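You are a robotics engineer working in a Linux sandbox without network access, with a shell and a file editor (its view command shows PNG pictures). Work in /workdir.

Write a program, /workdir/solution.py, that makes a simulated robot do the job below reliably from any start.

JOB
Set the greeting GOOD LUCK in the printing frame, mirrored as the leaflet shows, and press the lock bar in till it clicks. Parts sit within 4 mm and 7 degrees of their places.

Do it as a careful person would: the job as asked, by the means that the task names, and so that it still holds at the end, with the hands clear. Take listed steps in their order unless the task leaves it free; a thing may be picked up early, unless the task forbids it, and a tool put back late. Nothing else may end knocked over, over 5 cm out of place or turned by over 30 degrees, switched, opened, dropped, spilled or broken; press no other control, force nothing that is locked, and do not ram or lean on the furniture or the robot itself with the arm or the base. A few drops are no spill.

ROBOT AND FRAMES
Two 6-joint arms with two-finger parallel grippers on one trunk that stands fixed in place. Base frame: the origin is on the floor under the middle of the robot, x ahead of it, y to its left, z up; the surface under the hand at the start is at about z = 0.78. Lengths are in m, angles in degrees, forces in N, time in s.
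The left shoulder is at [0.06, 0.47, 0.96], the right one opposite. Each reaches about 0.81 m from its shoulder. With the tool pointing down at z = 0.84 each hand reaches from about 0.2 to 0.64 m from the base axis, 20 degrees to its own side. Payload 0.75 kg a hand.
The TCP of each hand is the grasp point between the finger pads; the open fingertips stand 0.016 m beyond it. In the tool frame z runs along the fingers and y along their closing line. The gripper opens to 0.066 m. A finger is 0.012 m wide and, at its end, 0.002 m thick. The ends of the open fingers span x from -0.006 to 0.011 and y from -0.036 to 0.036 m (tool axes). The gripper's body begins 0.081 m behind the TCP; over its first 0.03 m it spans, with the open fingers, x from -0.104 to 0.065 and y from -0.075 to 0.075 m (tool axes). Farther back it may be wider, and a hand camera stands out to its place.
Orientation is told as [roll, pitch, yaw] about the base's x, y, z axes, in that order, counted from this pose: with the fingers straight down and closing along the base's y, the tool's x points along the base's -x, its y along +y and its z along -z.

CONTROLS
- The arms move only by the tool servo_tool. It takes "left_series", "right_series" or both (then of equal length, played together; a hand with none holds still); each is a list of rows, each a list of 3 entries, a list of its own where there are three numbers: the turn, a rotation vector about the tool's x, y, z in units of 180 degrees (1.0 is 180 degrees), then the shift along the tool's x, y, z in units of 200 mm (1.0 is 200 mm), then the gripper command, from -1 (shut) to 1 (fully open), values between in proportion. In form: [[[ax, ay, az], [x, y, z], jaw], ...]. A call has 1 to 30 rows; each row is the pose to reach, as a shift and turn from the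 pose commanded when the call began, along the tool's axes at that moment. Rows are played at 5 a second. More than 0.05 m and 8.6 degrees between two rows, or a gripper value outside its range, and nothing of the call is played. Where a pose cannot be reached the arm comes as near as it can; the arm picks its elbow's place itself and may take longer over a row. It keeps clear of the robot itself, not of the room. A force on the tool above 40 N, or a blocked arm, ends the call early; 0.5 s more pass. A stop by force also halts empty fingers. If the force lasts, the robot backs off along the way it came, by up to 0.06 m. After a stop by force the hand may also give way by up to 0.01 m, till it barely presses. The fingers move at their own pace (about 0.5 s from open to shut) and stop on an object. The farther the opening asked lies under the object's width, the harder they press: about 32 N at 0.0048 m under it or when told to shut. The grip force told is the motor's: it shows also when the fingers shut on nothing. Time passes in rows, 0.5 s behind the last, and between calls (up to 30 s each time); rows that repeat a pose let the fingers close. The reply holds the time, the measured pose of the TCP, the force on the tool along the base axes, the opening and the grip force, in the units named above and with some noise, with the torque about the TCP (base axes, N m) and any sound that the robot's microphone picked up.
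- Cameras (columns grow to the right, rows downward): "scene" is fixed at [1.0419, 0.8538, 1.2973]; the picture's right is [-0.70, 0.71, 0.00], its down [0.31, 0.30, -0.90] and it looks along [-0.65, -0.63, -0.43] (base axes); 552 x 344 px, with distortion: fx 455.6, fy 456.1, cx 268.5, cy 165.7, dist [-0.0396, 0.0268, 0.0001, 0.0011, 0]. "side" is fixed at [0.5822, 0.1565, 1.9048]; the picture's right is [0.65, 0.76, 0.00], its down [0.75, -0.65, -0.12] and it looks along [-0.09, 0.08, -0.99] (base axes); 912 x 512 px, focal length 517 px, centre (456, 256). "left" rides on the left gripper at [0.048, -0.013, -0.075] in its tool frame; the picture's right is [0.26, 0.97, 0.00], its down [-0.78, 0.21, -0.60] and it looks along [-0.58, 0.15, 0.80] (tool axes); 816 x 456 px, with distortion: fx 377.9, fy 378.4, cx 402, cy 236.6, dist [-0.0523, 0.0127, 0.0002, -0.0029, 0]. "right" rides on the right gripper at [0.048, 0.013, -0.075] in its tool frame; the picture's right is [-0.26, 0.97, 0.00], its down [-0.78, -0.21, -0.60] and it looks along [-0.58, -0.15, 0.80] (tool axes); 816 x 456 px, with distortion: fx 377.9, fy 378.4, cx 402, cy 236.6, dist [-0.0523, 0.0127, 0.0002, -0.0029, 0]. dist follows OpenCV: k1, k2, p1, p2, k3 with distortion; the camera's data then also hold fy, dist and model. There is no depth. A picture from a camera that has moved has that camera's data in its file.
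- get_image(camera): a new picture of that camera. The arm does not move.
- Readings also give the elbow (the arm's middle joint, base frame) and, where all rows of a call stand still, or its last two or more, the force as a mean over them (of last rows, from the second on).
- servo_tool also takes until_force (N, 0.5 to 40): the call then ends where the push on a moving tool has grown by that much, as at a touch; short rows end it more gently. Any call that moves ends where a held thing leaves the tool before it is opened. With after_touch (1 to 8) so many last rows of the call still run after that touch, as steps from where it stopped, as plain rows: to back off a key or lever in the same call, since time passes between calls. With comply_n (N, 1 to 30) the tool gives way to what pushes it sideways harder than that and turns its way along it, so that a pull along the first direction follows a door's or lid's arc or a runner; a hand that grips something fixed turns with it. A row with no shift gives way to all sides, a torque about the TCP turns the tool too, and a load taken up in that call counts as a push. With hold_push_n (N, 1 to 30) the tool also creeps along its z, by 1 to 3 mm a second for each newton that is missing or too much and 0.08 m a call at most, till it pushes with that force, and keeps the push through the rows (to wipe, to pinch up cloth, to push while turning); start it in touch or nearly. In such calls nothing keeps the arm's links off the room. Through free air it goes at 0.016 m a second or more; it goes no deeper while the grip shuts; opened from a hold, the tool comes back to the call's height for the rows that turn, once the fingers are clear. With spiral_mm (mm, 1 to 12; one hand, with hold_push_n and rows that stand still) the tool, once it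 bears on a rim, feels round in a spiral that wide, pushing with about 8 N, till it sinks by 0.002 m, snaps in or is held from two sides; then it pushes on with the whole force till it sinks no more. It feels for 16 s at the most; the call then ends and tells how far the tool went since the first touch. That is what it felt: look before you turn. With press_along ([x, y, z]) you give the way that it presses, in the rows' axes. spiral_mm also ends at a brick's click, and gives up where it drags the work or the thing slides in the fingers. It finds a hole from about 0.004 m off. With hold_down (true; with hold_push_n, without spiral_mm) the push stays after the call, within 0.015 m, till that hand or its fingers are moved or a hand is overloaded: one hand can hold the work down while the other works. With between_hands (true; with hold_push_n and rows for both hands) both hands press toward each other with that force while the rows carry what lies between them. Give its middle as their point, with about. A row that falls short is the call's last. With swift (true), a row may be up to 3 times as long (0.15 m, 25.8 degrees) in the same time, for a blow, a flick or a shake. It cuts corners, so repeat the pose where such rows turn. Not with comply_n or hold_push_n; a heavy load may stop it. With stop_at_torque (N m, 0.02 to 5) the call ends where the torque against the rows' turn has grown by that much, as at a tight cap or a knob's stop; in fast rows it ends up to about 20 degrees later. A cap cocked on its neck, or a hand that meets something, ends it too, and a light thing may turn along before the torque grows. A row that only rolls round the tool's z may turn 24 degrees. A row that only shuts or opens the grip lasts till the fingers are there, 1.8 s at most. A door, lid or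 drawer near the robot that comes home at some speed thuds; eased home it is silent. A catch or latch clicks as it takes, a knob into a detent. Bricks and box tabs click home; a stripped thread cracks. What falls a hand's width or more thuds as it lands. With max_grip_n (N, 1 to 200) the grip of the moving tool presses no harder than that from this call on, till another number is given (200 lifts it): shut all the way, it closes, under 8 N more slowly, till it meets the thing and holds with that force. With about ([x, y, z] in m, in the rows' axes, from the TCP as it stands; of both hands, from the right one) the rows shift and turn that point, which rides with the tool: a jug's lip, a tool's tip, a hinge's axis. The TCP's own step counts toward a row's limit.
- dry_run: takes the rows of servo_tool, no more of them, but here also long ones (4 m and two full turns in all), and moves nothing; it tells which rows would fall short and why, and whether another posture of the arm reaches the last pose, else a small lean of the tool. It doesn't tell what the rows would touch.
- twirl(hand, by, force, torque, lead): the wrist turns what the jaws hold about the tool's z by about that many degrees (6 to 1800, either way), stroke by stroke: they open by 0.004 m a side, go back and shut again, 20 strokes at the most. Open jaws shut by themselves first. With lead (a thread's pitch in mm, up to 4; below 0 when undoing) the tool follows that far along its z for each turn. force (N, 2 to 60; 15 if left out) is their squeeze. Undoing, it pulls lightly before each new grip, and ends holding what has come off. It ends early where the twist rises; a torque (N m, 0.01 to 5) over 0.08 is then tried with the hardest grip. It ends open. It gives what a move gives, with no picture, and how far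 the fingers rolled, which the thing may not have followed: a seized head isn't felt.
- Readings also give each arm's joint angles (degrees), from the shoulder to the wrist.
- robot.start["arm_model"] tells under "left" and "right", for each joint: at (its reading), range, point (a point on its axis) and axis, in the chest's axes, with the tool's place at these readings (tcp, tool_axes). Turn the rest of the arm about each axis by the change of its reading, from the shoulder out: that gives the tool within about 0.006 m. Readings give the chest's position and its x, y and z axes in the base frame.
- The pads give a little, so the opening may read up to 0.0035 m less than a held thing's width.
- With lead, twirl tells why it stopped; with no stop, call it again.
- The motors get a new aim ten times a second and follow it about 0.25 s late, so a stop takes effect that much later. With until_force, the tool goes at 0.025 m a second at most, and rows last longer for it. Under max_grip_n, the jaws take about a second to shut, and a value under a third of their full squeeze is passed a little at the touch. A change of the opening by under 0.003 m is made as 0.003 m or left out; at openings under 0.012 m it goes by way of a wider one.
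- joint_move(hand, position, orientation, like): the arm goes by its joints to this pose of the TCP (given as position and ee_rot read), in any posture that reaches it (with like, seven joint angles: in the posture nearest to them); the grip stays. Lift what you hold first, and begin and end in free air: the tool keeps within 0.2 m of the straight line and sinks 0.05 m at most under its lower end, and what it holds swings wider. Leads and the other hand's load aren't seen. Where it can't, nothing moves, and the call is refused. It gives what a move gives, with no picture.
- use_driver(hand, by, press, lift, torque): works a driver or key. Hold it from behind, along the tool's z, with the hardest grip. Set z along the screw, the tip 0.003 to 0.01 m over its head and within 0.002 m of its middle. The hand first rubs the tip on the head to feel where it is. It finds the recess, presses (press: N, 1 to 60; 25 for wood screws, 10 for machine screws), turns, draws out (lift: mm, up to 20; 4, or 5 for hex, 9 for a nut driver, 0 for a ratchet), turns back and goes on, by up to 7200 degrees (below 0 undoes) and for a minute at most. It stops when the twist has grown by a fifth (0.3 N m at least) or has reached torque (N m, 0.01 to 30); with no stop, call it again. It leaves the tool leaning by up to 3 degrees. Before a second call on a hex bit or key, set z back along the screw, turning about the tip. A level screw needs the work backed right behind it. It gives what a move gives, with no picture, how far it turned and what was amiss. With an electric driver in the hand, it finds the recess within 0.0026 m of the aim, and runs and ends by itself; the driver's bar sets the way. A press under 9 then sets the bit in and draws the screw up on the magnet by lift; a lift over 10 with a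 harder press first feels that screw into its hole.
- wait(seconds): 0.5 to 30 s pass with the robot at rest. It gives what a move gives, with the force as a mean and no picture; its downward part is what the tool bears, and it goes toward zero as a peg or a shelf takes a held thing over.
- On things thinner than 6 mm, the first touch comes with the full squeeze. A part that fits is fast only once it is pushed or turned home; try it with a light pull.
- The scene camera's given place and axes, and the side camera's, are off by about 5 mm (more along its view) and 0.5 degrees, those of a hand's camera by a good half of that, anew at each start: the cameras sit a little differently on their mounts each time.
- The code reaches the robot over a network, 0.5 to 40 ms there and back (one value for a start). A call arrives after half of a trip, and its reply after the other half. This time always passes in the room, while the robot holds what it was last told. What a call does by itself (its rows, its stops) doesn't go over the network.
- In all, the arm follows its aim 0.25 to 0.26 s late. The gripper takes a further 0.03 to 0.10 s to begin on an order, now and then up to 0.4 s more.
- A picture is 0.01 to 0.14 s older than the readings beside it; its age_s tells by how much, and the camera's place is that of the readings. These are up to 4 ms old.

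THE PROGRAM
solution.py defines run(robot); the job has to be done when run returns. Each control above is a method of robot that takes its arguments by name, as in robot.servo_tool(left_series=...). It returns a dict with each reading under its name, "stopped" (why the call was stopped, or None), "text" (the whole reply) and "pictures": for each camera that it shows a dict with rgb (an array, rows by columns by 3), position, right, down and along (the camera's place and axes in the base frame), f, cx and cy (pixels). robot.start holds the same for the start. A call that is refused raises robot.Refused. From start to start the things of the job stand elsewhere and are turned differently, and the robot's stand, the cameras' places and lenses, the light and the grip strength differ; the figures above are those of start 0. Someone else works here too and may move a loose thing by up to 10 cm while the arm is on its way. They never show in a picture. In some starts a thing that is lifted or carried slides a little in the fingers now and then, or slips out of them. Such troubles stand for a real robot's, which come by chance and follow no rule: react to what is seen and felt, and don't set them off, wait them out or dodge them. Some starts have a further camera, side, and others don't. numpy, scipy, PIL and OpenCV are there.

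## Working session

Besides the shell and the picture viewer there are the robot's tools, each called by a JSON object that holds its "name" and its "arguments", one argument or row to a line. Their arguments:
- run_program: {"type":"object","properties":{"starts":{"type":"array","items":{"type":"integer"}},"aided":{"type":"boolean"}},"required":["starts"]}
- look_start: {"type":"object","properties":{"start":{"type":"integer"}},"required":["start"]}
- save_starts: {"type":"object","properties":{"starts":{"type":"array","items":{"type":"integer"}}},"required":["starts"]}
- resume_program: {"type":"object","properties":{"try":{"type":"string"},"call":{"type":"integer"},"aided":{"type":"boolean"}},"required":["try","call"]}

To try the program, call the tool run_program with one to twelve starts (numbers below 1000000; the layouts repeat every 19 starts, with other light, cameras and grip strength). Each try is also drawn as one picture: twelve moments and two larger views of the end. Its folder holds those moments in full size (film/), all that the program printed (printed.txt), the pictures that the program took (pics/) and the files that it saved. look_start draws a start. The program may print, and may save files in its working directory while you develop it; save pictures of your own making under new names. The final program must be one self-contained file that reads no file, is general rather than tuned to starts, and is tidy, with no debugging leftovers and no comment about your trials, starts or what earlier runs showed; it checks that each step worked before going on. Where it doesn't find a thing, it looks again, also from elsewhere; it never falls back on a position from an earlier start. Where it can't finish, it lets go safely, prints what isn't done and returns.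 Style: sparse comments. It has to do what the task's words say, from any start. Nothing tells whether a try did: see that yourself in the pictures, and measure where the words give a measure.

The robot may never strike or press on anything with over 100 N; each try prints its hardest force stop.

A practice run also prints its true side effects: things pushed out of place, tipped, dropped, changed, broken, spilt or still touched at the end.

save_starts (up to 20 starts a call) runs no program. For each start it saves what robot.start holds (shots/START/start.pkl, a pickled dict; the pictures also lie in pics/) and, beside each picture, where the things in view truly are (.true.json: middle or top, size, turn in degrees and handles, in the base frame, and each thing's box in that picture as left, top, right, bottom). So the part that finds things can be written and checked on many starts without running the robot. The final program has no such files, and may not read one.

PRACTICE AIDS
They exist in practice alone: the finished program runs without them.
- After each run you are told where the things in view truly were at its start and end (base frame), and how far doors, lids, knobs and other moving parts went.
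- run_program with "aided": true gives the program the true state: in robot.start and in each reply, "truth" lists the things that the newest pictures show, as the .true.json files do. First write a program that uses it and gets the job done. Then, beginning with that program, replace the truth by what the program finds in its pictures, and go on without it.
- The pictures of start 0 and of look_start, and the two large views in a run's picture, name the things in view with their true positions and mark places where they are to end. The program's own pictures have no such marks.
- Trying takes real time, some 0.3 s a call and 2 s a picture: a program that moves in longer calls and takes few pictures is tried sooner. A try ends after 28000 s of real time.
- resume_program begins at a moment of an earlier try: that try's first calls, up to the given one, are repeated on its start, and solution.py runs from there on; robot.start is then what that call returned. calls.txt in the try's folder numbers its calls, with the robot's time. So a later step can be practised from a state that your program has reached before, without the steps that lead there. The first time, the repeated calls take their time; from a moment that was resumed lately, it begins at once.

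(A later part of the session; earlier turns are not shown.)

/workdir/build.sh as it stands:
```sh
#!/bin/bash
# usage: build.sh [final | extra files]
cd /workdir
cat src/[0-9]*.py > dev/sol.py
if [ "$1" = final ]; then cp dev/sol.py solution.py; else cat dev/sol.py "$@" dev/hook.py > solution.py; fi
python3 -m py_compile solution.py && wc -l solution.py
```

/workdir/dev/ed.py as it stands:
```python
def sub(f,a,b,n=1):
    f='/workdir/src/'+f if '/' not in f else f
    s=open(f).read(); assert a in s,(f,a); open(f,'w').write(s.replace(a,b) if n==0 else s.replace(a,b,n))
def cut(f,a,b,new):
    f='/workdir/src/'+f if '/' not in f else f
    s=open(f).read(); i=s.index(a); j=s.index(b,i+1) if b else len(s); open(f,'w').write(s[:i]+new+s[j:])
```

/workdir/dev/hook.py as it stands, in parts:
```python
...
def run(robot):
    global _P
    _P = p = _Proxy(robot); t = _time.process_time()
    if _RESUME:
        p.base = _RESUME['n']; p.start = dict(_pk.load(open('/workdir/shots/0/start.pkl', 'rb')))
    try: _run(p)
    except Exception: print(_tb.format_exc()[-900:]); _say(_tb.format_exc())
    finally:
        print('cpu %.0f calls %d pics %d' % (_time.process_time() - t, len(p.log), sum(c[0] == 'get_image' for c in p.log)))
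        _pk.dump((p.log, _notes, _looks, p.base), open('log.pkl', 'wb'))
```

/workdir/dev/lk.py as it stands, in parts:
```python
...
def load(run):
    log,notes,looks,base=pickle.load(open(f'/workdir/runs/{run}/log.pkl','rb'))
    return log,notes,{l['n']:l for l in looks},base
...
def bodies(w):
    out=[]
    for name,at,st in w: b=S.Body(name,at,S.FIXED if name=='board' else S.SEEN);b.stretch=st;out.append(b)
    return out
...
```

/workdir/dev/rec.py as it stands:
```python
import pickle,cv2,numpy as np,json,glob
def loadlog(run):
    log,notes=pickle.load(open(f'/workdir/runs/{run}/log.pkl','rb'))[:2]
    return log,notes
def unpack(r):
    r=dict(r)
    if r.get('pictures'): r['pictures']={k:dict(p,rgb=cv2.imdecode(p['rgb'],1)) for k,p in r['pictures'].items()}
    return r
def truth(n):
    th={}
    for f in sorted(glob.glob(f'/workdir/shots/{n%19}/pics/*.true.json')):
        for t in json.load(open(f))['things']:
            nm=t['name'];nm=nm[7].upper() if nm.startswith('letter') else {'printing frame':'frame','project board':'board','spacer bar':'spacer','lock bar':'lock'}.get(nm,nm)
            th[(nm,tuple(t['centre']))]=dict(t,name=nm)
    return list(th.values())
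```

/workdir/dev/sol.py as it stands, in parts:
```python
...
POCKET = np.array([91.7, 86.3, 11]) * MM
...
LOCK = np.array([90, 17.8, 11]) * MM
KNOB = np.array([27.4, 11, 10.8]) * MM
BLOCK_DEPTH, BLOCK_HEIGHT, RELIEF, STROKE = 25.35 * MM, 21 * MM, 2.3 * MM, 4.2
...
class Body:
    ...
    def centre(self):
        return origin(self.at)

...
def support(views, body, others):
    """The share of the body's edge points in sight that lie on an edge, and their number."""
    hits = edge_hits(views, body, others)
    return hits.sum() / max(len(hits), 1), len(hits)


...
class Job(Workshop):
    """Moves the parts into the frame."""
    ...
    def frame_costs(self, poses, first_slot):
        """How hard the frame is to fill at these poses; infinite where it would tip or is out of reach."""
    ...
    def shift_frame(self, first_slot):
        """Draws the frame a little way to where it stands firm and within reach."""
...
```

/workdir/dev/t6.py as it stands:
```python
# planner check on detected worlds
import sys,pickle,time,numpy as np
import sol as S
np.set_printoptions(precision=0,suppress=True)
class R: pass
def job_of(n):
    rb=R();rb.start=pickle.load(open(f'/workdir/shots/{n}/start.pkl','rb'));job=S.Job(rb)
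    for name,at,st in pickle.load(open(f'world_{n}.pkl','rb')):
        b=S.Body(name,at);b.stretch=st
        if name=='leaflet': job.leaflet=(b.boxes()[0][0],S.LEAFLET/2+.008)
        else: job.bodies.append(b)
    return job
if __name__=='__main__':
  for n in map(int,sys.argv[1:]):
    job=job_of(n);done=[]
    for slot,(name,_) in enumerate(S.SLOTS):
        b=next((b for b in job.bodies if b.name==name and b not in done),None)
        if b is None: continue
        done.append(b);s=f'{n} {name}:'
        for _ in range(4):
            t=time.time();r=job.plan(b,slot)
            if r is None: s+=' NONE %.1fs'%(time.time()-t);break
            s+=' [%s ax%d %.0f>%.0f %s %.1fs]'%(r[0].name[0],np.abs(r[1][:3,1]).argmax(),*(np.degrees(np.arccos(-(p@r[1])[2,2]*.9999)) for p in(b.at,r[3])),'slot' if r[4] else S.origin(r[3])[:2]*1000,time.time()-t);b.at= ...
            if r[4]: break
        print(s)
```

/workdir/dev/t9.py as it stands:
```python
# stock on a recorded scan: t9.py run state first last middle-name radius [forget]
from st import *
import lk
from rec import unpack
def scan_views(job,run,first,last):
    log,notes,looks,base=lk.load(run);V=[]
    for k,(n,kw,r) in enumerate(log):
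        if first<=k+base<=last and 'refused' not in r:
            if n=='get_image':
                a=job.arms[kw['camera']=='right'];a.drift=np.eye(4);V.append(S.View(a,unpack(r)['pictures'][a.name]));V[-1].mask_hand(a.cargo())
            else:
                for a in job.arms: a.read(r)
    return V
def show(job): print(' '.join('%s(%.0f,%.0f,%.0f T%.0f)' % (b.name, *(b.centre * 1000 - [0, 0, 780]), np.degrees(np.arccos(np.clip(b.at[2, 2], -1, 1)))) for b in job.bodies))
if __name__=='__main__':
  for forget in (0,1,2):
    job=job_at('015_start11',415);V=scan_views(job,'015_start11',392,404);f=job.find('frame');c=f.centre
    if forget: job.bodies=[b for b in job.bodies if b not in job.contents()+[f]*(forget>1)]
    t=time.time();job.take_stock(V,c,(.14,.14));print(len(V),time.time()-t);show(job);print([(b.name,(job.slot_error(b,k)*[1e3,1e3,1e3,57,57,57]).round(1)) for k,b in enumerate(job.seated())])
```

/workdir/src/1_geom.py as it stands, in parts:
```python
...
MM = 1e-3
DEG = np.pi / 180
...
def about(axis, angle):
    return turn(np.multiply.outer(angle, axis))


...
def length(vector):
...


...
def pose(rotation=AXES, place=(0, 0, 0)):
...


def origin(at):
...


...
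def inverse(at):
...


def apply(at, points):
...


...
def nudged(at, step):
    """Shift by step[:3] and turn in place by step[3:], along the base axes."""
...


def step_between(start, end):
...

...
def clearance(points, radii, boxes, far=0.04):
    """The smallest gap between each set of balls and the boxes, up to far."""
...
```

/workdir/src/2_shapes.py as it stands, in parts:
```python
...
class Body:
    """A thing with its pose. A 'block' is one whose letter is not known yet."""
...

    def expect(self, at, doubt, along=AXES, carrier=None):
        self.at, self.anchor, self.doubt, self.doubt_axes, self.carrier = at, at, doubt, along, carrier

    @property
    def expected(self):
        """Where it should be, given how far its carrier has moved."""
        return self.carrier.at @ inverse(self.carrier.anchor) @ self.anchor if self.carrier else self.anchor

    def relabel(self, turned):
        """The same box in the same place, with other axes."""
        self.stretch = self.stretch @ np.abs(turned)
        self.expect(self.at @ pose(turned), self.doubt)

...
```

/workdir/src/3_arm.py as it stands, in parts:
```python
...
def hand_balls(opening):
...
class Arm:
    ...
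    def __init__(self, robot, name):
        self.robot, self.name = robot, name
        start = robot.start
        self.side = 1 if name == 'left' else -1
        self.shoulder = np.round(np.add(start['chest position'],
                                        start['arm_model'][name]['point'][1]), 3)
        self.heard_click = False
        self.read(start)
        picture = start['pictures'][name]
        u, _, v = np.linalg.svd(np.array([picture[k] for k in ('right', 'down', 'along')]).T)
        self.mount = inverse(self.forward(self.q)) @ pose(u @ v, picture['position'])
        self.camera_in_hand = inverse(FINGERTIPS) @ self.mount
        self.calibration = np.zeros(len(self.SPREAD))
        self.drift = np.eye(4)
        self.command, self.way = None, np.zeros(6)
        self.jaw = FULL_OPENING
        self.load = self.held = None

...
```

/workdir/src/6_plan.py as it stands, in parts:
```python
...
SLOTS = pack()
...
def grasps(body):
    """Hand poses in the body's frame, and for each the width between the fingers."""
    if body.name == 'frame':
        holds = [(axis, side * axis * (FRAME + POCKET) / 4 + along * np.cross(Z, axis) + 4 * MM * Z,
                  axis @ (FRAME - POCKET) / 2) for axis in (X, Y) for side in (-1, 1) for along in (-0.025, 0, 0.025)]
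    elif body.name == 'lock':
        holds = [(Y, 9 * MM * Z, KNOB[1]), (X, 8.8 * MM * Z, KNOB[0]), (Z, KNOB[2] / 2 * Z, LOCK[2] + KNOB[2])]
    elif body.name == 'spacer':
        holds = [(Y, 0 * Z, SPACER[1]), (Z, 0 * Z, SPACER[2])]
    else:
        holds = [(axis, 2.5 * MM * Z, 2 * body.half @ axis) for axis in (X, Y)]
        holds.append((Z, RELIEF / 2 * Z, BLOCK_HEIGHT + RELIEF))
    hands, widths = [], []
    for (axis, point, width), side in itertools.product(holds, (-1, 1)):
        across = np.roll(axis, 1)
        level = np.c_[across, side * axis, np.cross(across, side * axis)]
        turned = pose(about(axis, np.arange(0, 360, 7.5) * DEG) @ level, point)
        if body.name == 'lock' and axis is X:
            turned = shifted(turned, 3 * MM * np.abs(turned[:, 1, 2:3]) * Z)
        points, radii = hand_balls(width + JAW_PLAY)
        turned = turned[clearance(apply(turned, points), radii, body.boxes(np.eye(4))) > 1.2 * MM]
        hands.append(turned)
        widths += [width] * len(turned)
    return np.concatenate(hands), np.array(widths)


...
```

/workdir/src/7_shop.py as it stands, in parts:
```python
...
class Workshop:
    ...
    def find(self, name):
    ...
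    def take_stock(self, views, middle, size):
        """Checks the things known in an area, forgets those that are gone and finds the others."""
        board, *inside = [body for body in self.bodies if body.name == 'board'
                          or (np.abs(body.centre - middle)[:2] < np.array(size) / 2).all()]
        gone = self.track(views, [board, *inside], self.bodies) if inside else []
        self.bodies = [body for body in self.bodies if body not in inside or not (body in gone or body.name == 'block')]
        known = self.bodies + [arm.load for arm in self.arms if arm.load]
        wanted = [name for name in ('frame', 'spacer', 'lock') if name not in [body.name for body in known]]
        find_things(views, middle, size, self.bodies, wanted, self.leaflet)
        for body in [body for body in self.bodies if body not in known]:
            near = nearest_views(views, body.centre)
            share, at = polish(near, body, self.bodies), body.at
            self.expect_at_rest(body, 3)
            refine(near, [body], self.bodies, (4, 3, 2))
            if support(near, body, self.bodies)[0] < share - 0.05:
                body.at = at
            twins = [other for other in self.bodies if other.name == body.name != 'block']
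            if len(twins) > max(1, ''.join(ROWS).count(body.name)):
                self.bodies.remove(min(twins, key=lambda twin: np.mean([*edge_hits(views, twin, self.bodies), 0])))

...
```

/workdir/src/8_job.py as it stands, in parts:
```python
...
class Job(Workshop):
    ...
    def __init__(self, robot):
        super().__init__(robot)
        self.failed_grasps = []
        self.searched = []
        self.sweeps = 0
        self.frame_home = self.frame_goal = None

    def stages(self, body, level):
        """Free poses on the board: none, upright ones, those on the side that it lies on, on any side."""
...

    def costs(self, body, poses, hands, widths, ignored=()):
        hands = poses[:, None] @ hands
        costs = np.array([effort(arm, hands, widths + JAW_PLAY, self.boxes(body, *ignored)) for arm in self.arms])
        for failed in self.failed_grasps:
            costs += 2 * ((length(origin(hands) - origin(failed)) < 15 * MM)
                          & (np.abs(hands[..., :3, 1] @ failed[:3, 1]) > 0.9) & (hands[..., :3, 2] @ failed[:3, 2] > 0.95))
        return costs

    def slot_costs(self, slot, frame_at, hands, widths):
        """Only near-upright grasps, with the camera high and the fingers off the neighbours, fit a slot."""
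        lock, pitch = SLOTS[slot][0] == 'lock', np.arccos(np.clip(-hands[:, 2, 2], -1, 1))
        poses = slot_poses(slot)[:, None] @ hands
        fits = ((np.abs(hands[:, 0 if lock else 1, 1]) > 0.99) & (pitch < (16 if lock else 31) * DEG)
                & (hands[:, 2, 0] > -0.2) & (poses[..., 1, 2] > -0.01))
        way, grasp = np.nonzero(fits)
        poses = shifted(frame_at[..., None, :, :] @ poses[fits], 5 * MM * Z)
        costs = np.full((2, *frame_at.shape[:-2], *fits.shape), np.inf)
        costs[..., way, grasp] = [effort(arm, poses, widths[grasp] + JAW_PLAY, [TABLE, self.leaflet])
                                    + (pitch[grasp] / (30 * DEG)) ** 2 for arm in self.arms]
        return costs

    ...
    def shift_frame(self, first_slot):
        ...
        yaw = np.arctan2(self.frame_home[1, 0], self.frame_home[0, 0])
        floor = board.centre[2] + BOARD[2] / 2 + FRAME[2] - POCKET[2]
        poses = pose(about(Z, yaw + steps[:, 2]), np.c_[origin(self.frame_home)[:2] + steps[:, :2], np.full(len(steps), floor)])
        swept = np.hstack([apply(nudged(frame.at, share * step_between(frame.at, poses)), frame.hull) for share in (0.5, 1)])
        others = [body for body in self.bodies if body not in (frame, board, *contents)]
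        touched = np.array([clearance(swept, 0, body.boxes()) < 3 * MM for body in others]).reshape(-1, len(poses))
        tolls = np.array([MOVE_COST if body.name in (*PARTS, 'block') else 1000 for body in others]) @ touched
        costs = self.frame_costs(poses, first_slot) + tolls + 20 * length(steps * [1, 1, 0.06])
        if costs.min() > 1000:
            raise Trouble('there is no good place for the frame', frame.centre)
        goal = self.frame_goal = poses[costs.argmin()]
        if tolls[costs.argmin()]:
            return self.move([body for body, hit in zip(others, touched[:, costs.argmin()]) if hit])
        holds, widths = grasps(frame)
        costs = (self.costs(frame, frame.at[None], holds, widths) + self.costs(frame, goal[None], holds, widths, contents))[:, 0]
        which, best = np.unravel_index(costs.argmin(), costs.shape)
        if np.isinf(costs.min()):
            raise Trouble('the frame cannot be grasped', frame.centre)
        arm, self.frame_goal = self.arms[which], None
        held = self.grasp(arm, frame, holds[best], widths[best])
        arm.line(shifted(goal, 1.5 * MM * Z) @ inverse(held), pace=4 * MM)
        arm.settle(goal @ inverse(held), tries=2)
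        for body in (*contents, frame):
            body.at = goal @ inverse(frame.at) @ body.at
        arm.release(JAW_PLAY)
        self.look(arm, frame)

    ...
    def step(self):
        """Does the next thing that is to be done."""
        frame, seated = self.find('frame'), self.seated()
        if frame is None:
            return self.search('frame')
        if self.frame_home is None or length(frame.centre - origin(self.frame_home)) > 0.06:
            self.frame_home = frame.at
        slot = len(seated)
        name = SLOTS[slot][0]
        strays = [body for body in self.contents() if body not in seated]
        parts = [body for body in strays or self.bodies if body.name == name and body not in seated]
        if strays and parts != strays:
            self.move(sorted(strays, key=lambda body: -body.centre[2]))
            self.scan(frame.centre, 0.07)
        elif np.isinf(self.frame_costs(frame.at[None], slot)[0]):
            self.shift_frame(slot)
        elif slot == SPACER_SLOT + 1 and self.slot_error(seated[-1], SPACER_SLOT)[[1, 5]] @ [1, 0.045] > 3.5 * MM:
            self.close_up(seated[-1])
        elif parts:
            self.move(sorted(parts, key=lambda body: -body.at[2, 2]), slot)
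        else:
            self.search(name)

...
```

```bash
cd /workdir/dev && export OMP_NUM_THREADS=1 && python3 - <<'E'
from ed import *
cut('2_shapes.py','    def expect(','    def relabel','''    def expect(self, at, doubt, along=AXES, carrier=None):
        self.at, self.doubt, self.doubt_axes, self.carrier = at, doubt, along, carrier
        self.anchor = inverse(carrier.at) @ at if carrier else at

    @property
    def expected(self):
        return self.carrier.at @ self.anchor if self.carrier else self.anchor

''')
sub('7_shop.py',"""            if support(near, body, self.bodies)[0] < share - 0.05:
                body.at = at
""","""            if support(near, body, self.bodies)[0] < share - 0.1:
                body.at = at
            if body.name == 'block' and share < 0.62:
                self.bodies.remove(body)
""")
E
cd .. && ./build.sh && cd dev && python3 t9.py | tail -2 && cat > t10.py <<'E'
from t6 import *
from rec import truth
np.set_printoptions(precision=1,suppress=True,linewidth=200)
class Stop(Exception): pass
def truth_job(n):
    rb=R();rb.start=pickle.load(open(f'/workdir/shots/{n}/start.pkl','rb'));job=S.Job(rb)
    for t in sorted(truth(n),key=lambda t:t['name']!='board'):
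        nm=t['name']
        if nm not in S.SHAPES or nm=='leaflet': continue
        c=np.array(t['centre']);Rz=S.about(S.Z,(t['yaw']+90*(nm=='board'))*S.DEG)
        if nm=='frame': c[2]=.7938
        if nm in S.LETTERS: c[2]-=.00115
        job.bodies.append(S.Body(nm,S.pose(Rz,c)))
    b=job.bodies[0];job.leaflet=(S.pose(S.about(S.Y,-S.LEAFLET_SLOPE),b.centre+[-.005,.5,.13]),np.array([.16,.215,.01]))
    return job
if __name__=='__main__':
  for n in map(int,sys.argv[1:]):
    job=truth_job(n);f=job.find('frame');job.frame_home=f.at;t=time.time();c=job.frame_costs(f.at[None],0)[0];s='%d cost %.1f (%.1fs)'%(n,c,time.time()-t)
    if np.isinf(c):
        def grasp(arm,body,hold,w):
            global s
            s+=' grasp %s lean %.0f'%(arm.name,np.degrees(np.arccos(-(body.at@hold)[2,2]*.9999)));raise Stop
        job.grasp=grasp;old=job.frame_costs;G=[]
        def mv(c,slot=None):
            global s
            s+=' blockers '+str([b.name for b in c]);raise Stop
        job.move=mv
        import sys as _s
        try: job.shift_frame(0)
        except Stop:
            tb=_s.exc_info()[2].tb_next;L=tb.tb_frame.f_locals;g=L['goal'];s+=' move %s cost %.1f'%(S.step_between(f.at,g)[[0,1,5]]*[1e3,1e3,57.3],job.frame_costs(g[None],0)[0])
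        except S.Trouble as e: s+=' '+str(e)
        s+=' %.1fs'%(time.time()-t)
    print(s)
E
python3 t10.py $(seq 0 18)
```

```text
2052 solution.py
board(348,90,5 T0) lock(267,-164,18 T85) P(411,-125,20 T1) T(356,242,20 T0) Q(291,244,20 T0) block(510,126,19 T30) frame(430,140,14 T0) spacer(423,145,22 T0) K(425,104,25 T0) C(436,125,25 T0) O(398,146,25 T0) U(449,144,25 T0) O(411,166,25 T0) D(386,128,25 T0) G(424,185,25 T0) L(460,162,25 T0)
[('G', array([0.6, 0.4, 0.4, 0. , 0. , 0.2])), ('O', array([0.8, 0.3, 0.3, 0. , 0. , 0.7])), ('O', array([1. , 0.2, 0.4, 0. , 0.1, 1. ])), ('D', array([1.4, 0.1, 0.2, 0. , 0. , 0.8])), ('spacer', array([0.5, 0.7, 0.3, 0.1, 0.1, 0.7])), ('L', array([0.6, 2.1, 0.5, 0.1, 0. , 0.5])), ('U', array([0.1, 3.1, 0.2, 0.2, 0.1, 0.1])), ('C', array([0.2, 2.3, 0.7, 0.1, 0.1, 0.3])), ('K', array([0.4, 4.5, 0.2, 0. , 0.1, 0.3]))]
0 cost 1.2 (0.2s)
1 cost 2.8 (0.2s)
2 cost inf (0.2s) there is no good place for the frame 6.0s
3 cost 6.5 (0.3s)
4 cost inf (0.0s) grasp left lean 1 move [-27.5  11.    0. ] cost 0.4 4.7s
5 cost inf (0.0s) grasp right lean 1 move [-38.5 -22.  -24. ] cost 1.6 3.6s
6 cost 2.1 (0.2s)
7 cost 0.8 (0.2s)
8 cost inf (0.0s) grasp right lean 8 move [-27.5 -27.5 -24. ] cost 3.8 2.6s
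9 cost 1.2 (0.2s)
10 cost inf (0.0s) blockers ['U'] move [-44.    5.5  24. ] cost 4.9 1.8s
11 cost inf (0.0s) grasp left lean 1 move [-27.5   5.5 -12. ] cost 0.4 4.7s
12 cost 1.2 (0.2s)
13 cost 0.9 (0.2s)
14 cost 0.5 (0.2s)
15 cost inf (0.0s) there is no good place for the frame 1.6s
16 cost 7.1 (0.2s)
17 cost 1.5 (0.2s)
18 cost 0.5 (0.2s)
```

```bash
cd /workdir/dev && export OMP_NUM_THREADS=1 && python3 - <<'E'
from ed import *
import pickle
st=pickle.load(open('/workdir/shots/0/start.pkl','rb'));print(st['arm_model']['left']['range'])
sub('6_plan.py',"holds = [(Y, 9 * MM * Z, KNOB[1]), (X, 8.8 * MM * Z, KNOB[0]), (Z, KNOB[2] / 2 * Z, LOCK[2] + KNOB[2])]",
"""holds = [(X, np.array([0, aside, 8.8]) * MM, KNOB[0]) for aside in (0, -3, 3)]
        holds += [(Y, 9 * MM * Z, KNOB[1]), (Z, KNOB[2] / 2 * Z, LOCK[2] + KNOB[2])]""")
cut('8_job.py',"""        fits = ((np.abs""","""        way, grasp = np.nonzero""","""        fits = np.tile((np.abs(hands[:, 0 if lock else 1, 1]) > 0.99) & (pitch < 31 * DEG) & (hands[:, 2, 0] > -0.2),
                       (len(poses), 1))
        if lock:
            row = (pose(place=SLOTS[slot - 1][1] * [0, 1, 1]), np.r_[POCKET[0], BLOCK_DEPTH, BLOCK_HEIGHT + RELIEF] / 2)
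            points, radii = hand_balls(KNOB[0])
            fits[fits] = clearance(apply(poses[fits], points), radii, [row]) > 0.2 * MM
""")
sub('8_job.py',"""        for failed in self.failed_grasps:""","""        costs += 100 * np.abs(origin(holds)[:, 1]) * (body.name == 'lock')
        for failed in self.failed_grasps:""")
sub('8_job.py',"""    def costs(self, body, poses, hands, widths, ignored=()):
        hands = poses[:, None] @ hands""","""    def costs(self, body, poses, holds, widths, ignored=()):
        hands = poses[:, None] @ holds""")
sub('8_job.py',"elif np.isinf(self.frame_costs(frame.at[None], slot)[0]):","elif self.frame_costs(frame.at[None], slot)[0] >= self.frame_limit:")
sub('8_job.py',"        self.frame_home = self.frame_goal = None\n","        self.frame_home = self.frame_goal = None\n        self.frame_limit = 4\n")
sub('8_job.py',"""        if costs.min() > 1000:
""","""        if costs.min() > min(1000, self.frame_costs(frame.at[None], first_slot)[0] - 1):
            if np.isfinite(self.frame_limit):
                self.frame_limit = np.inf
                return None
""")
sub('8_job.py',"        arm, self.frame_goal = self.arms[which], None\n","        arm, self.frame_goal, self.frame_limit = self.arms[which], None, np.inf\n")
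sub('./t10.py',"if np.isinf(c):","if c>=4:")
E
cd .. && ./build.sh && cd dev && python3 t10.py 1 2 3 4 5 6 8 10 11 15 16; python3 - <<'E'
from t10 import *
job=truth_job(0);b=job.find('lock');H,W=S.grasps(b);f=job.find('frame')
s=job.slot_costs(9,f.at,H,W)
for k in range(len(H)):
    if np.isfinite(s[:,0,k]).any(): print(k,H[k,:3,1],np.degrees(np.arcsin(H[k,1,2])).round(),H[k,:3,3]*1000,s[:,0,k])
E
```

```text
[[-175.0, 175.0], [-104.0, 70.0], [0.0, 0.0], [2.0, 178.0], [-175.0, 175.0], [-105.0, 126.0], [-175.0, 175.0]]
2062 solution.py
1 cost 2.8 (0.2s)
2 cost 6.0 (0.2s) grasp right lean 8 move [-22.  -38.5 -12. ] cost 2.7 5.8s
3 cost 6.5 (0.2s) grasp left lean 8 move [-27.5  33.   12. ] cost 2.1 6.1s
4 cost inf (0.0s) grasp left lean 1 move [-27.5  11.    0. ] cost 0.4 6.1s
5 cost inf (0.0s) grasp right lean 1 move [-38.5 -22.  -24. ] cost 1.6 4.8s
6 cost 2.1 (0.3s)
8 cost inf (0.0s) grasp right lean 8 move [-27.5 -27.5 -24. ] cost 3.8 4.4s
10 cost inf (0.0s) blockers ['U'] move [-44.    5.5  24. ] cost 4.9 2.1s
11 cost inf (0.0s) grasp left lean 1 move [-27.5   5.5 -12. ] cost 0.4 7.3s
15 cost inf (0.0s) grasp left lean 8 move [-44.    5.5 -12. ] cost 3.8 3.7s
16 cost 7.1 (0.3s) grasp left lean 8 move [-27.5  33.   12. ] cost 2.0 9.0s
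9 [-1.  0.  0.] -0.0 [0.  0.  8.8] [0.2 0.2]
10 [-1.  0.  0.] 7.0 [0.  0.  9.2] [0.3 0.3]
20 [1. 0. 0.] 0.0 [0.  0.  8.8] [0.2 0.2]
21 [1. 0. 0.] 7.0 [0.  0.  9.2] [0.2 0.2]
22 [1. 0. 0.] 15.0 [0.  0.  9.6] [0.5 0.5]
23 [1. 0. 0.] 22.0 [0.  0.  9.9] [0.9 0.9]
24 [1. 0. 0.] 30.0 [ 0.   0.  10.3] [1.5 1.5]
39 [1. 0. 0.] -8.0 [0.  0.  9.2] [0.5 0.5]
47 [-1.  0.  0.] -15.0 [ 0.  -3.   9.6] [1.3 1.3]
48 [-1.  0.  0.] -7.0 [ 0.  -3.   9.2] [0.5 0.5]
49 [-1.  0.  0.] -0.0 [ 0.  -3.   8.8] [0.2 0.2]
50 [-1.  0.  0.] 7.0 [ 0.  -3.   9.2] [0.3 0.3]
61 [1. 0. 0.] 0.0 [ 0.  -3.   8.8] [0.2 0.2]
62 [1. 0. 0.] 7.0 [ 0.  -3.   9.2] [0.2 0.2]
63 [1. 0. 0.] 15.0 [ 0.  -3.   9.6] [0.5 0.5]
64 [1. 0. 0.] 22.0 [ 0.  -3.   9.9] [0.9 0.9]
65 [1. 0. 0.] 30.0 [ 0.  -3.  10.3] [1.5 1.5]
80 [1. 0. 0.] -8.0 [ 0.  -3.   9.2] [0.5 0.5]
102 [1. 0. 0.] 7.0 [0.  3.  9.2] [0.2 0.2]
103 [1. 0. 0.] 15.0 [0.  3.  9.6] [0.5 0.5]
104 [1. 0. 0.] 22.0 [0.  3.  9.9] [0.9 0.9]
105 [1. 0. 0.] 30.0 [ 0.   3.  10.3] [1.5 1.5]
```

```bash
cd /workdir && cat > dev/exp4.py <<'E'

_step0, _fc0 = Job.step, Job.frame_costs
def _step(self):
    f = self.find('frame')
    if f and self.frame_home is None and length(f.centre[:2] - [.378, -.068]) < .012:
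        self._orig = f.centre.copy(); self.frame_home = nudged(f.at, np.array([-.02, -.03, 0, 0, 0, 0]))
    return _step0(self)
def _fc(self, poses, k):
    c = _fc0(self, poses, k)
    if hasattr(self, '_orig') and k == 0: c = np.where(length(origin(poses) - self._orig) < .062, np.inf, c)
    return c
Job.step, Job.frame_costs = _step, _fc
E
./build.sh dev/exp4.py
```

```text
2074 solution.py
```

{"name": "run_program", "arguments": {
  "starts": [19,21,27,29,33,35],
  "aided": true
}}

```text
start 19: the program ran to its end; ended at 1130 s after 420 calls; force stops 0; side effects: type D on the floor; picture: runs/016_start19/film.png
truly, at the start (base frame, m): printing frame middle [0.382, 0.0, 0.797], turned -90.0 degrees; letter g block middle [0.265, -0.238, 0.801], turned 112.0 degrees; letter o block middle [0.364, -0.151, 0.801], turned 165.0 degrees; letter o block middle [0.266, 0.006, 0.801], turned 129.0 degrees; letter d block middle [0.486, 0.024, 0.791], turned 0.0 degrees; letter l block middle [0.278, 0.08, 0.801], turned -152.0 degrees; letter u block middle [0.366, 0.117, 0.801], turned -89.0 degrees; letter c block middle [0.344, 0.232, 0.801], turned 72.0 degrees; letter k block middle [0.277, -0.111, 0.801], turned -147.0 degrees; spacer bar middle [0.473, 0.104, 0.788], turned 93.0 degrees; lock bar middle [0.462, -0.092, 0.797], turned 178.0 degrees; letter t block middle [0.351, 0.153, 0.801], turned -83.0 degrees; letter q block middle [0.287, 0.153, 0.801], turned -98.0 degrees; project board middle [0.347, 0.0, 0.784], turned -90.0 degrees; letter p block middle [0.415, -0.213, 0.801], turned -88.0 degrees; card offcut middle [0.566, 0.137, 0.783], its own corners [[0.578, 0.181, 0.783], [0.522, 0.125, 0.783], [0.554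, 0.093, 0.783], [0.61, 0.15, 0.783]], 100% lying open
truly, at the end (base frame, m): printing frame middle [0.382, -0.001, 0.797], turned -90.0 degrees; letter g block middle [0.408, -0.035, 0.806], turned -90.0 degrees; letter o block middle [0.412, -0.013, 0.806], turned -90.0 degrees; letter o block middle [0.412, 0.011, 0.806], turned 90.0 degrees; letter d block middle [0.481, 0.338, 0.011], turned 4.0 degrees; letter l block middle [0.278, 0.08, 0.801], turned -152.0 degrees; letter u block middle [0.366, 0.117, 0.801], turned -89.0 degrees; letter c block middle [0.344, 0.232, 0.801], turned 72.0 degrees; letter k block middle [0.277, -0.111, 0.801], turned -147.0 degrees; spacer bar middle [0.473, 0.104, 0.788], turned 93.0 degrees; lock bar middle [0.462, -0.092, 0.797], turned 178.0 degrees; leaflet middle [0.352, 0.508, 0.913], turned -93.0 degrees; letter q block middle [0.287, 0.153, 0.801], turned -98.0 degrees; letter t block middle [0.351, 0.153, 0.801], turned -83.0 degrees; letter p block middle [0.415, -0.213, 0.801], turned -88.0 degrees
Trouble: the O is not where it was
Trouble: the left arm fell short
Trouble: the left arm fell short
Trouble: the left arm fell short
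Trouble: the left arm fell short
Trouble: the left arm fell short
Trouble: the left arm fell short
Trouble: the left arm fell short
Trouble: the left arm fell short
Trouble: the left arm fell short
Trouble: the left arm fell short
Trouble: the left arm fell short
Trouble: the left arm fell short
Trouble: the left arm fell short
Trouble: the left arm fell short
Trouble: the left arm was stopped: stopped in row 8 (left hand): the held thing left the tool; the commanded pose is now the measured one
Not set in the frame: D, spacer, L, U, C, K, lock.
cpu 400 calls 421 pics 145

start 21: the program ran to its end; ended at 1599 s after 693 calls; force stops 0; side effects: none; picture: runs/016_start21/film.png
truly, at the start (base frame, m): printing frame middle [0.475, -0.008, 0.797], turned 113.0 degrees; letter g block middle [0.583, -0.124, 0.793], turned 103.0 degrees; letter o block middle [0.538, 0.112, 0.801], turned 107.0 degrees; letter o block middle [0.412, 0.147, 0.801], turned -107.0 degrees; letter d block middle [0.463, -0.132, 0.801], turned 86.0 degrees; letter l block middle [0.496, 0.122, 0.801], turned -101.0 degrees; letter u block middle [0.47, 0.251, 0.801], turned 120.0 degrees; letter c block middle [0.563, 0.253, 0.797], turned 134.0 degrees; letter k block middle [0.373, -0.014, 0.801], turned -71.0 degrees; spacer bar middle [0.369, 0.099, 0.797], turned -88.0 degrees; lock bar middle [0.433, -0.177, 0.798], turned 168.0 degrees; letter q block middle [0.382, 0.19, 0.801], turned -98.0 degrees; letter p block middle [0.508, -0.176, 0.801], turned -88.0 degrees; letter t block middle [0.446, 0.19, 0.801], turned -83.0 degrees; project board middle [0.441, 0.037, 0.784], turned -90.0 degrees; card offcut middle [0.666, 0.187, 0.783], its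 own corners [[0.678, 0.231, 0.783], [0.622, 0.175, 0.783], [0.654, 0.143, 0.783], [0.71, 0.2, 0.783]], 100% lying open
truly, at the end (base frame, m): printing frame middle [0.44, -0.039, 0.797], turned 91.0 degrees; letter g block middle [0.41, -0.006, 0.806], turned 91.0 degrees; letter o block middle [0.411, -0.052, 0.806], turned 91.0 degrees; letter o block middle [0.41, -0.028, 0.806], turned -89.0 degrees; letter d block middle [0.411, -0.074, 0.806], turned 91.0 degrees; letter l block middle [0.451, -0.003, 0.806], turned 91.0 degrees; letter u block middle [0.451, -0.025, 0.806], turned 91.0 degrees; letter c block middle [0.452, -0.048, 0.806], turned 91.0 degrees; letter k block middle [0.452, -0.071, 0.806], turned 91.0 degrees; spacer bar middle [0.431, -0.039, 0.802], turned -89.0 degrees; lock bar middle [0.474, -0.038, 0.805], turned 92.0 degrees; leaflet middle [0.454, 0.553, 0.913], turned -84.0 degrees; letter q block middle [0.382, 0.19, 0.801], turned -98.0 degrees; letter t block middle [0.446, 0.19, 0.801], turned -83.0 degrees
truly, parts that move: spray button slides from 0 (shut) to 6 (open) mm: -0 at the start, -0 to -0 on the way, -0 at the end
Trouble: there is no way to move the U
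Trouble: there is no way to move the U
Trouble: there is no way to move the L
Trouble: the lock has slipped in the fingers
Trouble: the lock has slipped in the fingers
GOOD LUCK is set and the lock has clicked.
cpu 528 calls 694 pics 205

start 27: the program ran to its end; ended at 325 s after 147 calls; force stops 0; side effects: none; picture: runs/016_start27/film.png
truly, at the start (base frame, m): printing frame middle [0.513, -0.057, 0.796], turned -82.0 degrees; letter g block middle [0.414, -0.148, 0.801], turned 132.0 degrees; letter o block middle [0.522, -0.335, 0.795], turned 91.0 degrees; letter o block middle [0.435, 0.107, 0.801], turned 88.0 degrees; letter d block middle [0.38, -0.001, 0.801], turned -155.0 degrees; letter l block middle [0.42, -0.053, 0.801], turned -3.0 degrees; letter u block middle [0.431, -0.204, 0.801], turned -50.0 degrees; letter c block middle [0.477, -0.204, 0.801], turned -153.0 degrees; letter k block middle [0.353, -0.367, 0.795], turned -164.0 degrees; spacer bar middle [0.341, -0.271, 0.797], turned -92.0 degrees; lock bar middle [0.296, -0.217, 0.798], turned -76.0 degrees; letter q block middle [0.337, 0.053, 0.801], turned -98.0 degrees; letter t block middle [0.401, 0.053, 0.801], turned -83.0 degrees; project board middle [0.397, -0.1, 0.784], turned -90.0 degrees; letter p block middle [0.465, -0.313, 0.801], turned -88.0 degrees; card offcut middle [0.616, 0.037, 0.783], its own corners [[0.628, 0.081, 0.783], [0.572, 0.025, 0.783], [0.604, -0.007, 0.783], [0.66, 0.05, 0.783]], 100% lying open
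truly, at the end (base frame, m): printing frame middle [0.483, -0.081, 0.797], turned -105.0 degrees; letter g block middle [0.503, -0.122, 0.806], turned -105.0 degrees; letter o block middle [0.522, -0.335, 0.795], turned 91.0 degrees; letter o block middle [0.435, 0.107, 0.801], turned 87.0 degrees; letter d block middle [0.38, -0.001, 0.801], turned -155.0 degrees; letter l block middle [0.42, -0.053, 0.801], turned -3.0 degrees; letter u block middle [0.431, -0.204, 0.801], turned -50.0 degrees; letter c block middle [0.477, -0.204, 0.801], turned -153.0 degrees; letter k block middle [0.353, -0.367, 0.795], turned -164.0 degrees; spacer bar middle [0.341, -0.271, 0.797], turned -92.0 degrees; lock bar middle [0.296, -0.217, 0.798], turned -76.0 degrees; leaflet middle [0.402, 0.384, 0.913], turned -90.0 degrees; letter p block middle [0.465, -0.313, 0.801], turned -88.0 degrees; letter q block middle [0.337, 0.053, 0.801], turned -98.0 degrees
Trouble: the left hand has no free way
Trouble: the left hand has no free way
Trouble: row 1 steps farther than a row can; nothing moved
Trouble: the left hand has no free way
Trouble: the left arm fell short
Trouble: the left arm fell short
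Trouble: row 1 steps farther than a row can; nothing moved
Trouble: row 1 steps farther than a row can; nothing moved
Trouble: row 1 steps farther than a row can; nothing moved
Trouble: row 1 steps farther than a row can; nothing moved
Trouble: row 1 steps farther than a row can; nothing moved
Trouble: row 1 steps farther than a row can; nothing moved
Trouble: row 1 steps farther than a row can; nothing moved
Trouble: row 1 steps farther than a row can; nothing moved
Trouble: row 1 steps farther than a row can; nothing moved
Trouble: row 1 steps farther than a row can; nothing moved
Trouble: row 1 steps farther than a row can; nothing moved
Trouble: row 1 steps farther than a row can; nothing moved
Trouble: row 1 steps farther than a row can; nothing moved
Trouble: row 1 steps farther than a row can; nothing moved
Trouble: row 1 steps farther than a row can; nothing moved
Not set in the frame: O, O, D, spacer, L, U, C, K, lock.
cpu 174 calls 148 pics 44

start 29: the program ran to its end; ended at 470 s after 220 calls; force stops 0; side effects: type D is still touched; picture: runs/016_start29/film.png
truly, at the start (base frame, m): printing frame middle [0.465, 0.059, 0.796], turned 102.0 degrees; letter g block middle [0.265, -0.142, 0.801], turned -11.0 degrees; letter o block middle [0.48, -0.206, 0.791], turned 150.0 degrees; letter o block middle [0.367, -0.048, 0.801], turned -73.0 degrees; letter d block middle [0.485, 0.172, 0.791], turned -43.0 degrees; letter l block middle [0.411, 0.194, 0.801], turned -8.0 degrees; letter u block middle [0.36, 0.054, 0.801], turned 83.0 degrees; letter c block middle [0.456, 0.228, 0.801], turned 22.0 degrees; letter k block middle [0.483, -0.097, 0.792], turned 152.0 degrees; spacer bar middle [0.272, 0.269, 0.797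], turned -175.0 degrees; lock bar middle [0.323, -0.075, 0.798], turned 101.0 degrees; letter t block middle [0.351, 0.203, 0.801], turned -83.0 degrees; letter q block middle [0.287, 0.203, 0.801], turned -98.0 degrees; letter p block middle [0.415, -0.163, 0.801], turned -88.0 degrees; project board middle [0.347, 0.05, 0.784], turned -90.0 degrees; card offcut middle [0.566, 0.187, 0.783], its own corners [[0.578, 0.231, 0.783], [0.522, 0.175, 0.783], [0.554, 0.143, 0.783], [0.61, 0.2, 0.783]], 100% lying open
truly, at the end (base frame, m): printing frame middle [0.421, 0.068, 0.797], turned 126.0 degrees; letter g block middle [0.376, 0.078, 0.806], turned 126.0 degrees; letter o block middle [0.48, -0.206, 0.791], turned 150.0 degrees; letter o block middle [0.39, 0.059, 0.806], turned -54.0 degrees; letter d block middle [0.267, 0.151, 0.83], turned -149.0 degrees; letter l block middle [0.411, 0.194, 0.801], turned -8.0 degrees; letter u block middle [0.316, 0.131, 0.801], turned 90.0 degrees; letter c block middle [0.456, 0.228, 0.801], turned 23.0 degrees; letter k block middle [0.483, -0.097, 0.792], turned 152.0 degrees; spacer bar middle [0.272, 0.269, 0.797], turned -175.0 degrees; lock bar middle [0.323, -0.075, 0.798], turned 101.0 degrees; letter q block middle [0.287, 0.203, 0.801], turned -98.0 degrees; letter t block middle [0.351, 0.203, 0.801], turned -83.0 degrees; project board middle [0.347, 0.05, 0.784], turned -90.0 degrees; card offcut middle [0.566, 0.187, 0.783], its own corners [[0.578, 0.231, 0.783], [0.522, 0.175, 0.783], [0.554, 0.143, 0.783], [0.61, 0.2, 0.783]], 100% lying open; letter p block middle [0.415, -0.163, 0.801], turned -88.0 degrees
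Trouble: row 1 steps farther than a row can; nothing moved
Trouble: row 1 steps farther than a row can; nothing moved
Trouble: row 1 steps farther than a row can; nothing moved
Trouble: row 1 steps farther than a row can; nothing moved
Trouble: row 1 steps farther than a row can; nothing moved
Trouble: row 1 steps farther than a row can; nothing moved
Trouble: row 1 steps farther than a row can; nothing moved
Trouble: row 1 steps farther than a row can; nothing moved
Trouble: row 1 steps farther than a row can; nothing moved
Trouble: row 1 steps farther than a row can; nothing moved
Trouble: row 1 steps farther than a row can; nothing moved
Trouble: row 1 steps farther than a row can; nothing moved
Trouble: row 1 steps farther than a row can; nothing moved
Trouble: row 1 steps farther than a row can; nothing moved
Trouble: row 1 steps farther than a row can; nothing moved
Trouble: row 1 steps farther than a row can; nothing moved
Trouble: row 1 steps farther than a row can; nothing moved
Trouble: row 1 steps farther than a row can; nothing moved
Trouble: row 1 steps farther than a row can; nothing moved
Trouble: row 1 steps farther than a row can; nothing moved
Trouble: row 1 steps farther than a row can; nothing moved
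Not set in the frame: O, D, spacer, L, U, C, K, lock.
cpu 204 calls 221 pics 61

start 33: the program ran to its end; ended at 472 s after 241 calls; force stops 0; side effects: none; picture: runs/016_start33/film.png
truly, at the start (base frame, m): printing frame middle [0.378, -0.068, 0.797], turned -89.0 degrees; letter g block middle [0.45, -0.172, 0.801], turned -175.0 degrees; letter o block middle [0.255, -0.224, 0.801], turned -89.0 degrees; letter o block middle [0.327, 0.037, 0.801], turned 112.0 degrees; letter d block middle [0.391, -0.161, 0.801], turned -26.0 degrees; letter l block middle [0.386, 0.171, 0.801], turned 165.0 degrees; letter u block middle [0.444, 0.198, 0.795], turned -114.0 degrees; letter c block middle [0.478, 0.101, 0.791], turned -86.0 degrees; letter k block middle [0.253, -0.268, 0.801], turned 112.0 degrees; spacer bar middle [0.275, -0.036, 0.797], turned 87.0 degrees; lock bar middle [0.326, -0.295, 0.798], turned 108.0 degrees; letter t block middle [0.343, 0.084, 0.801], turned -82.0 degrees; letter q block middle [0.279, 0.082, 0.801], turned -97.0 degrees; project board middle [0.343, -0.069, 0.784], turned -89.0 degrees; letter p block middle [0.416, -0.28, 0.801], turned -87.0 degrees; card offcut middle [0.566, 0.087, 0.783], its own corners [[0.578, 0.131, 0.783], [0.522, 0.075, 0.783], [0.554, 0.043, 0.783], [0.61, 0.1, 0.783]], 100% lying open
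truly, at the end (base frame, m): printing frame middle [0.344, -0.12, 0.797], turned -89.0 degrees; letter g block middle [0.375, -0.154, 0.806], turned -89.0 degrees; letter o block middle [0.374, -0.131, 0.806], turned 91.0 degrees; letter o block middle [0.373, -0.108, 0.806], turned 91.0 degrees; letter d block middle [0.373, -0.085, 0.806], turned -89.0 degrees; letter l block middle [0.386, 0.171, 0.801], turned 165.0 degrees; letter u block middle [0.444, 0.198, 0.795], turned -114.0 degrees; letter c block middle [0.478, 0.101, 0.791], turned -86.0 degrees; letter k block middle [0.253, -0.269, 0.801], turned 112.0 degrees; spacer bar middle [0.353, -0.12, 0.802], turned 91.0 degrees; lock bar middle [0.326, -0.295, 0.798], turned 108.0 degrees; leaflet middle [0.357, 0.445, 0.913], turned -94.0 degrees; letter p block middle [0.416, -0.281, 0.801], turned -87.0 degrees
Trouble: the left hand has no free way
Trouble: the left hand has no free way
Trouble: the left hand has no free way
Trouble: the left arm fell short
Trouble: row 1 steps farther than a row can; nothing moved
Trouble: row 1 steps farther than a row can; nothing moved
Trouble: row 1 steps farther than a row can; nothing moved
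Trouble: row 1 steps farther than a row can; nothing moved
Trouble: row 1 steps farther than a row can; nothing moved
Trouble: row 1 steps farther than a row can; nothing moved
Trouble: row 1 steps farther than a row can; nothing moved
Trouble: row 1 steps farther than a row can; nothing moved
Trouble: row 1 steps farther than a row can; nothing moved
Trouble: row 1 steps farther than a row can; nothing moved
Trouble: row 1 steps farther than a row can; nothing moved
Trouble: row 1 steps farther than a row can; nothing moved
Trouble: row 1 steps farther than a row can; nothing moved
Trouble: row 1 steps farther than a row can; nothing moved
Trouble: row 1 steps farther than a row can; nothing moved
Trouble: row 1 steps farther than a row can; nothing moved
Trouble: row 1 steps farther than a row can; nothing moved
Not set in the frame: L, U, C, K, lock.
cpu 199 calls 242 pics 63

start 35: the program ran to its end; ended at 586 s after 289 calls; force stops 0; side effects: type U is still touched; picture: runs/016_start35/film.png
truly, at the start (base frame, m): printing frame middle [0.482, 0.032, 0.797], turned -91.0 degrees; letter g block middle [0.466, 0.15, 0.801], turned -41.0 degrees; letter o block middle [0.486, -0.071, 0.801], turned 35.0 degrees; letter o block middle [0.518, 0.143, 0.797], turned -47.0 degrees; letter d block middle [0.344, -0.025, 0.801], turned 29.0 degrees; letter l block middle [0.297, 0.289, 0.801], turned -37.0 degrees; letter u block middle [0.537, 0.251, 0.793], turned 60.0 degrees; letter c block middle [0.303, 0.137, 0.801], turned 180.0 degrees; letter k block middle [0.338, 0.037, 0.801], turned 114.0 degrees; spacer bar middle [0.387, -0.021, 0.797], turned -96.0 degrees; lock bar middle [0.533, -0.168, 0.791], turned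 -99.0 degrees; letter q block middle [0.338, 0.201, 0.801], turned -99.0 degrees; letter t block middle [0.402, 0.2, 0.801], turned -84.0 degrees; letter p block middle [0.459, -0.167, 0.801], turned -89.0 degrees; project board middle [0.395, 0.047, 0.784], turned -91.0 degrees; card offcut middle [0.616, 0.187, 0.783], its own corners [[0.628, 0.231, 0.783], [0.572, 0.175, 0.783], [0.604, 0.143, 0.783], [0.66, 0.2, 0.783]], 100% lying open
truly, at the end (base frame, m): printing frame middle [0.456, 0.061, 0.797], turned -81.0 degrees; letter g block middle [0.492, 0.032, 0.806], turned -81.0 degrees; letter o block middle [0.488, 0.055, 0.806], turned 99.0 degrees; letter o block middle [0.484, 0.078, 0.806], turned -80.0 degrees; letter d block middle [0.481, 0.1, 0.806], turned -81.0 degrees; letter l block middle [0.451, 0.025, 0.806], turned -81.0 degrees; letter u block middle [0.331, 0.103, 0.84], turned 33.0 degrees; letter c block middle [0.303, 0.137, 0.801], turned 180.0 degrees; letter k block middle [0.338, 0.037, 0.801], turned 114.0 degrees; spacer bar middle [0.466, 0.063, 0.802], turned -81.0 degrees; lock bar middle [0.533, -0.168, 0.791], turned -99.0 degrees; project board middle [0.395, 0.047, 0.784], turned -91.0 degrees; letter q block middle [0.338, 0.201, 0.801], turned -99.0 degrees; letter t block middle [0.402, 0.2, 0.801], turned -84.0 degrees; letter p block middle [0.459, -0.168, 0.801], turned -89.0 degrees; card offcut middle [0.616, 0.187, 0.783], its own corners [[0.628, 0.231, 0.783], [0.572, 0.175, 0.783], [0.604, 0.143, 0.783], [0.66, 0.2, 0.783]], 100% lying open
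truly, parts that move: spray button slides from 0 (shut) to 6 (open) mm: -0 at the start, -0 to -0 on the way, -0 at the end
Trouble: the left arm fell short
Trouble: row 1 steps farther than a row can; nothing moved
Trouble: row 1 steps farther than a row can; nothing moved
Trouble: row 1 steps farther than a row can; nothing moved
Trouble: row 1 steps farther than a row can; nothing moved
Trouble: row 1 steps farther than a row can; nothing moved
Trouble: row 1 steps farther than a row can; nothing moved
Trouble: row 1 steps farther than a row can; nothing moved
Trouble: row 1 steps farther than a row can; nothing moved
Trouble: row 1 steps farther than a row can; nothing moved
Trouble: row 1 steps farther than a row can; nothing moved
Trouble: row 1 steps farther than a row can; nothing moved
Trouble: row 1 steps farther than a row can; nothing moved
Trouble: row 1 steps farther than a row can; nothing moved
Trouble: row 1 steps farther than a row can; nothing moved
Trouble: row 1 steps farther than a row can; nothing moved
Trouble: row 1 steps farther than a row can; nothing moved
Trouble: row 1 steps farther than a row can; nothing moved
Trouble: row 1 steps farther than a row can; nothing moved
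Trouble: row 1 steps farther than a row can; nothing moved
Trouble: row 1 steps farther than a row can; nothing moved
Not set in the frame: U, C, K, lock.
cpu 222 calls 290 pics 73
```

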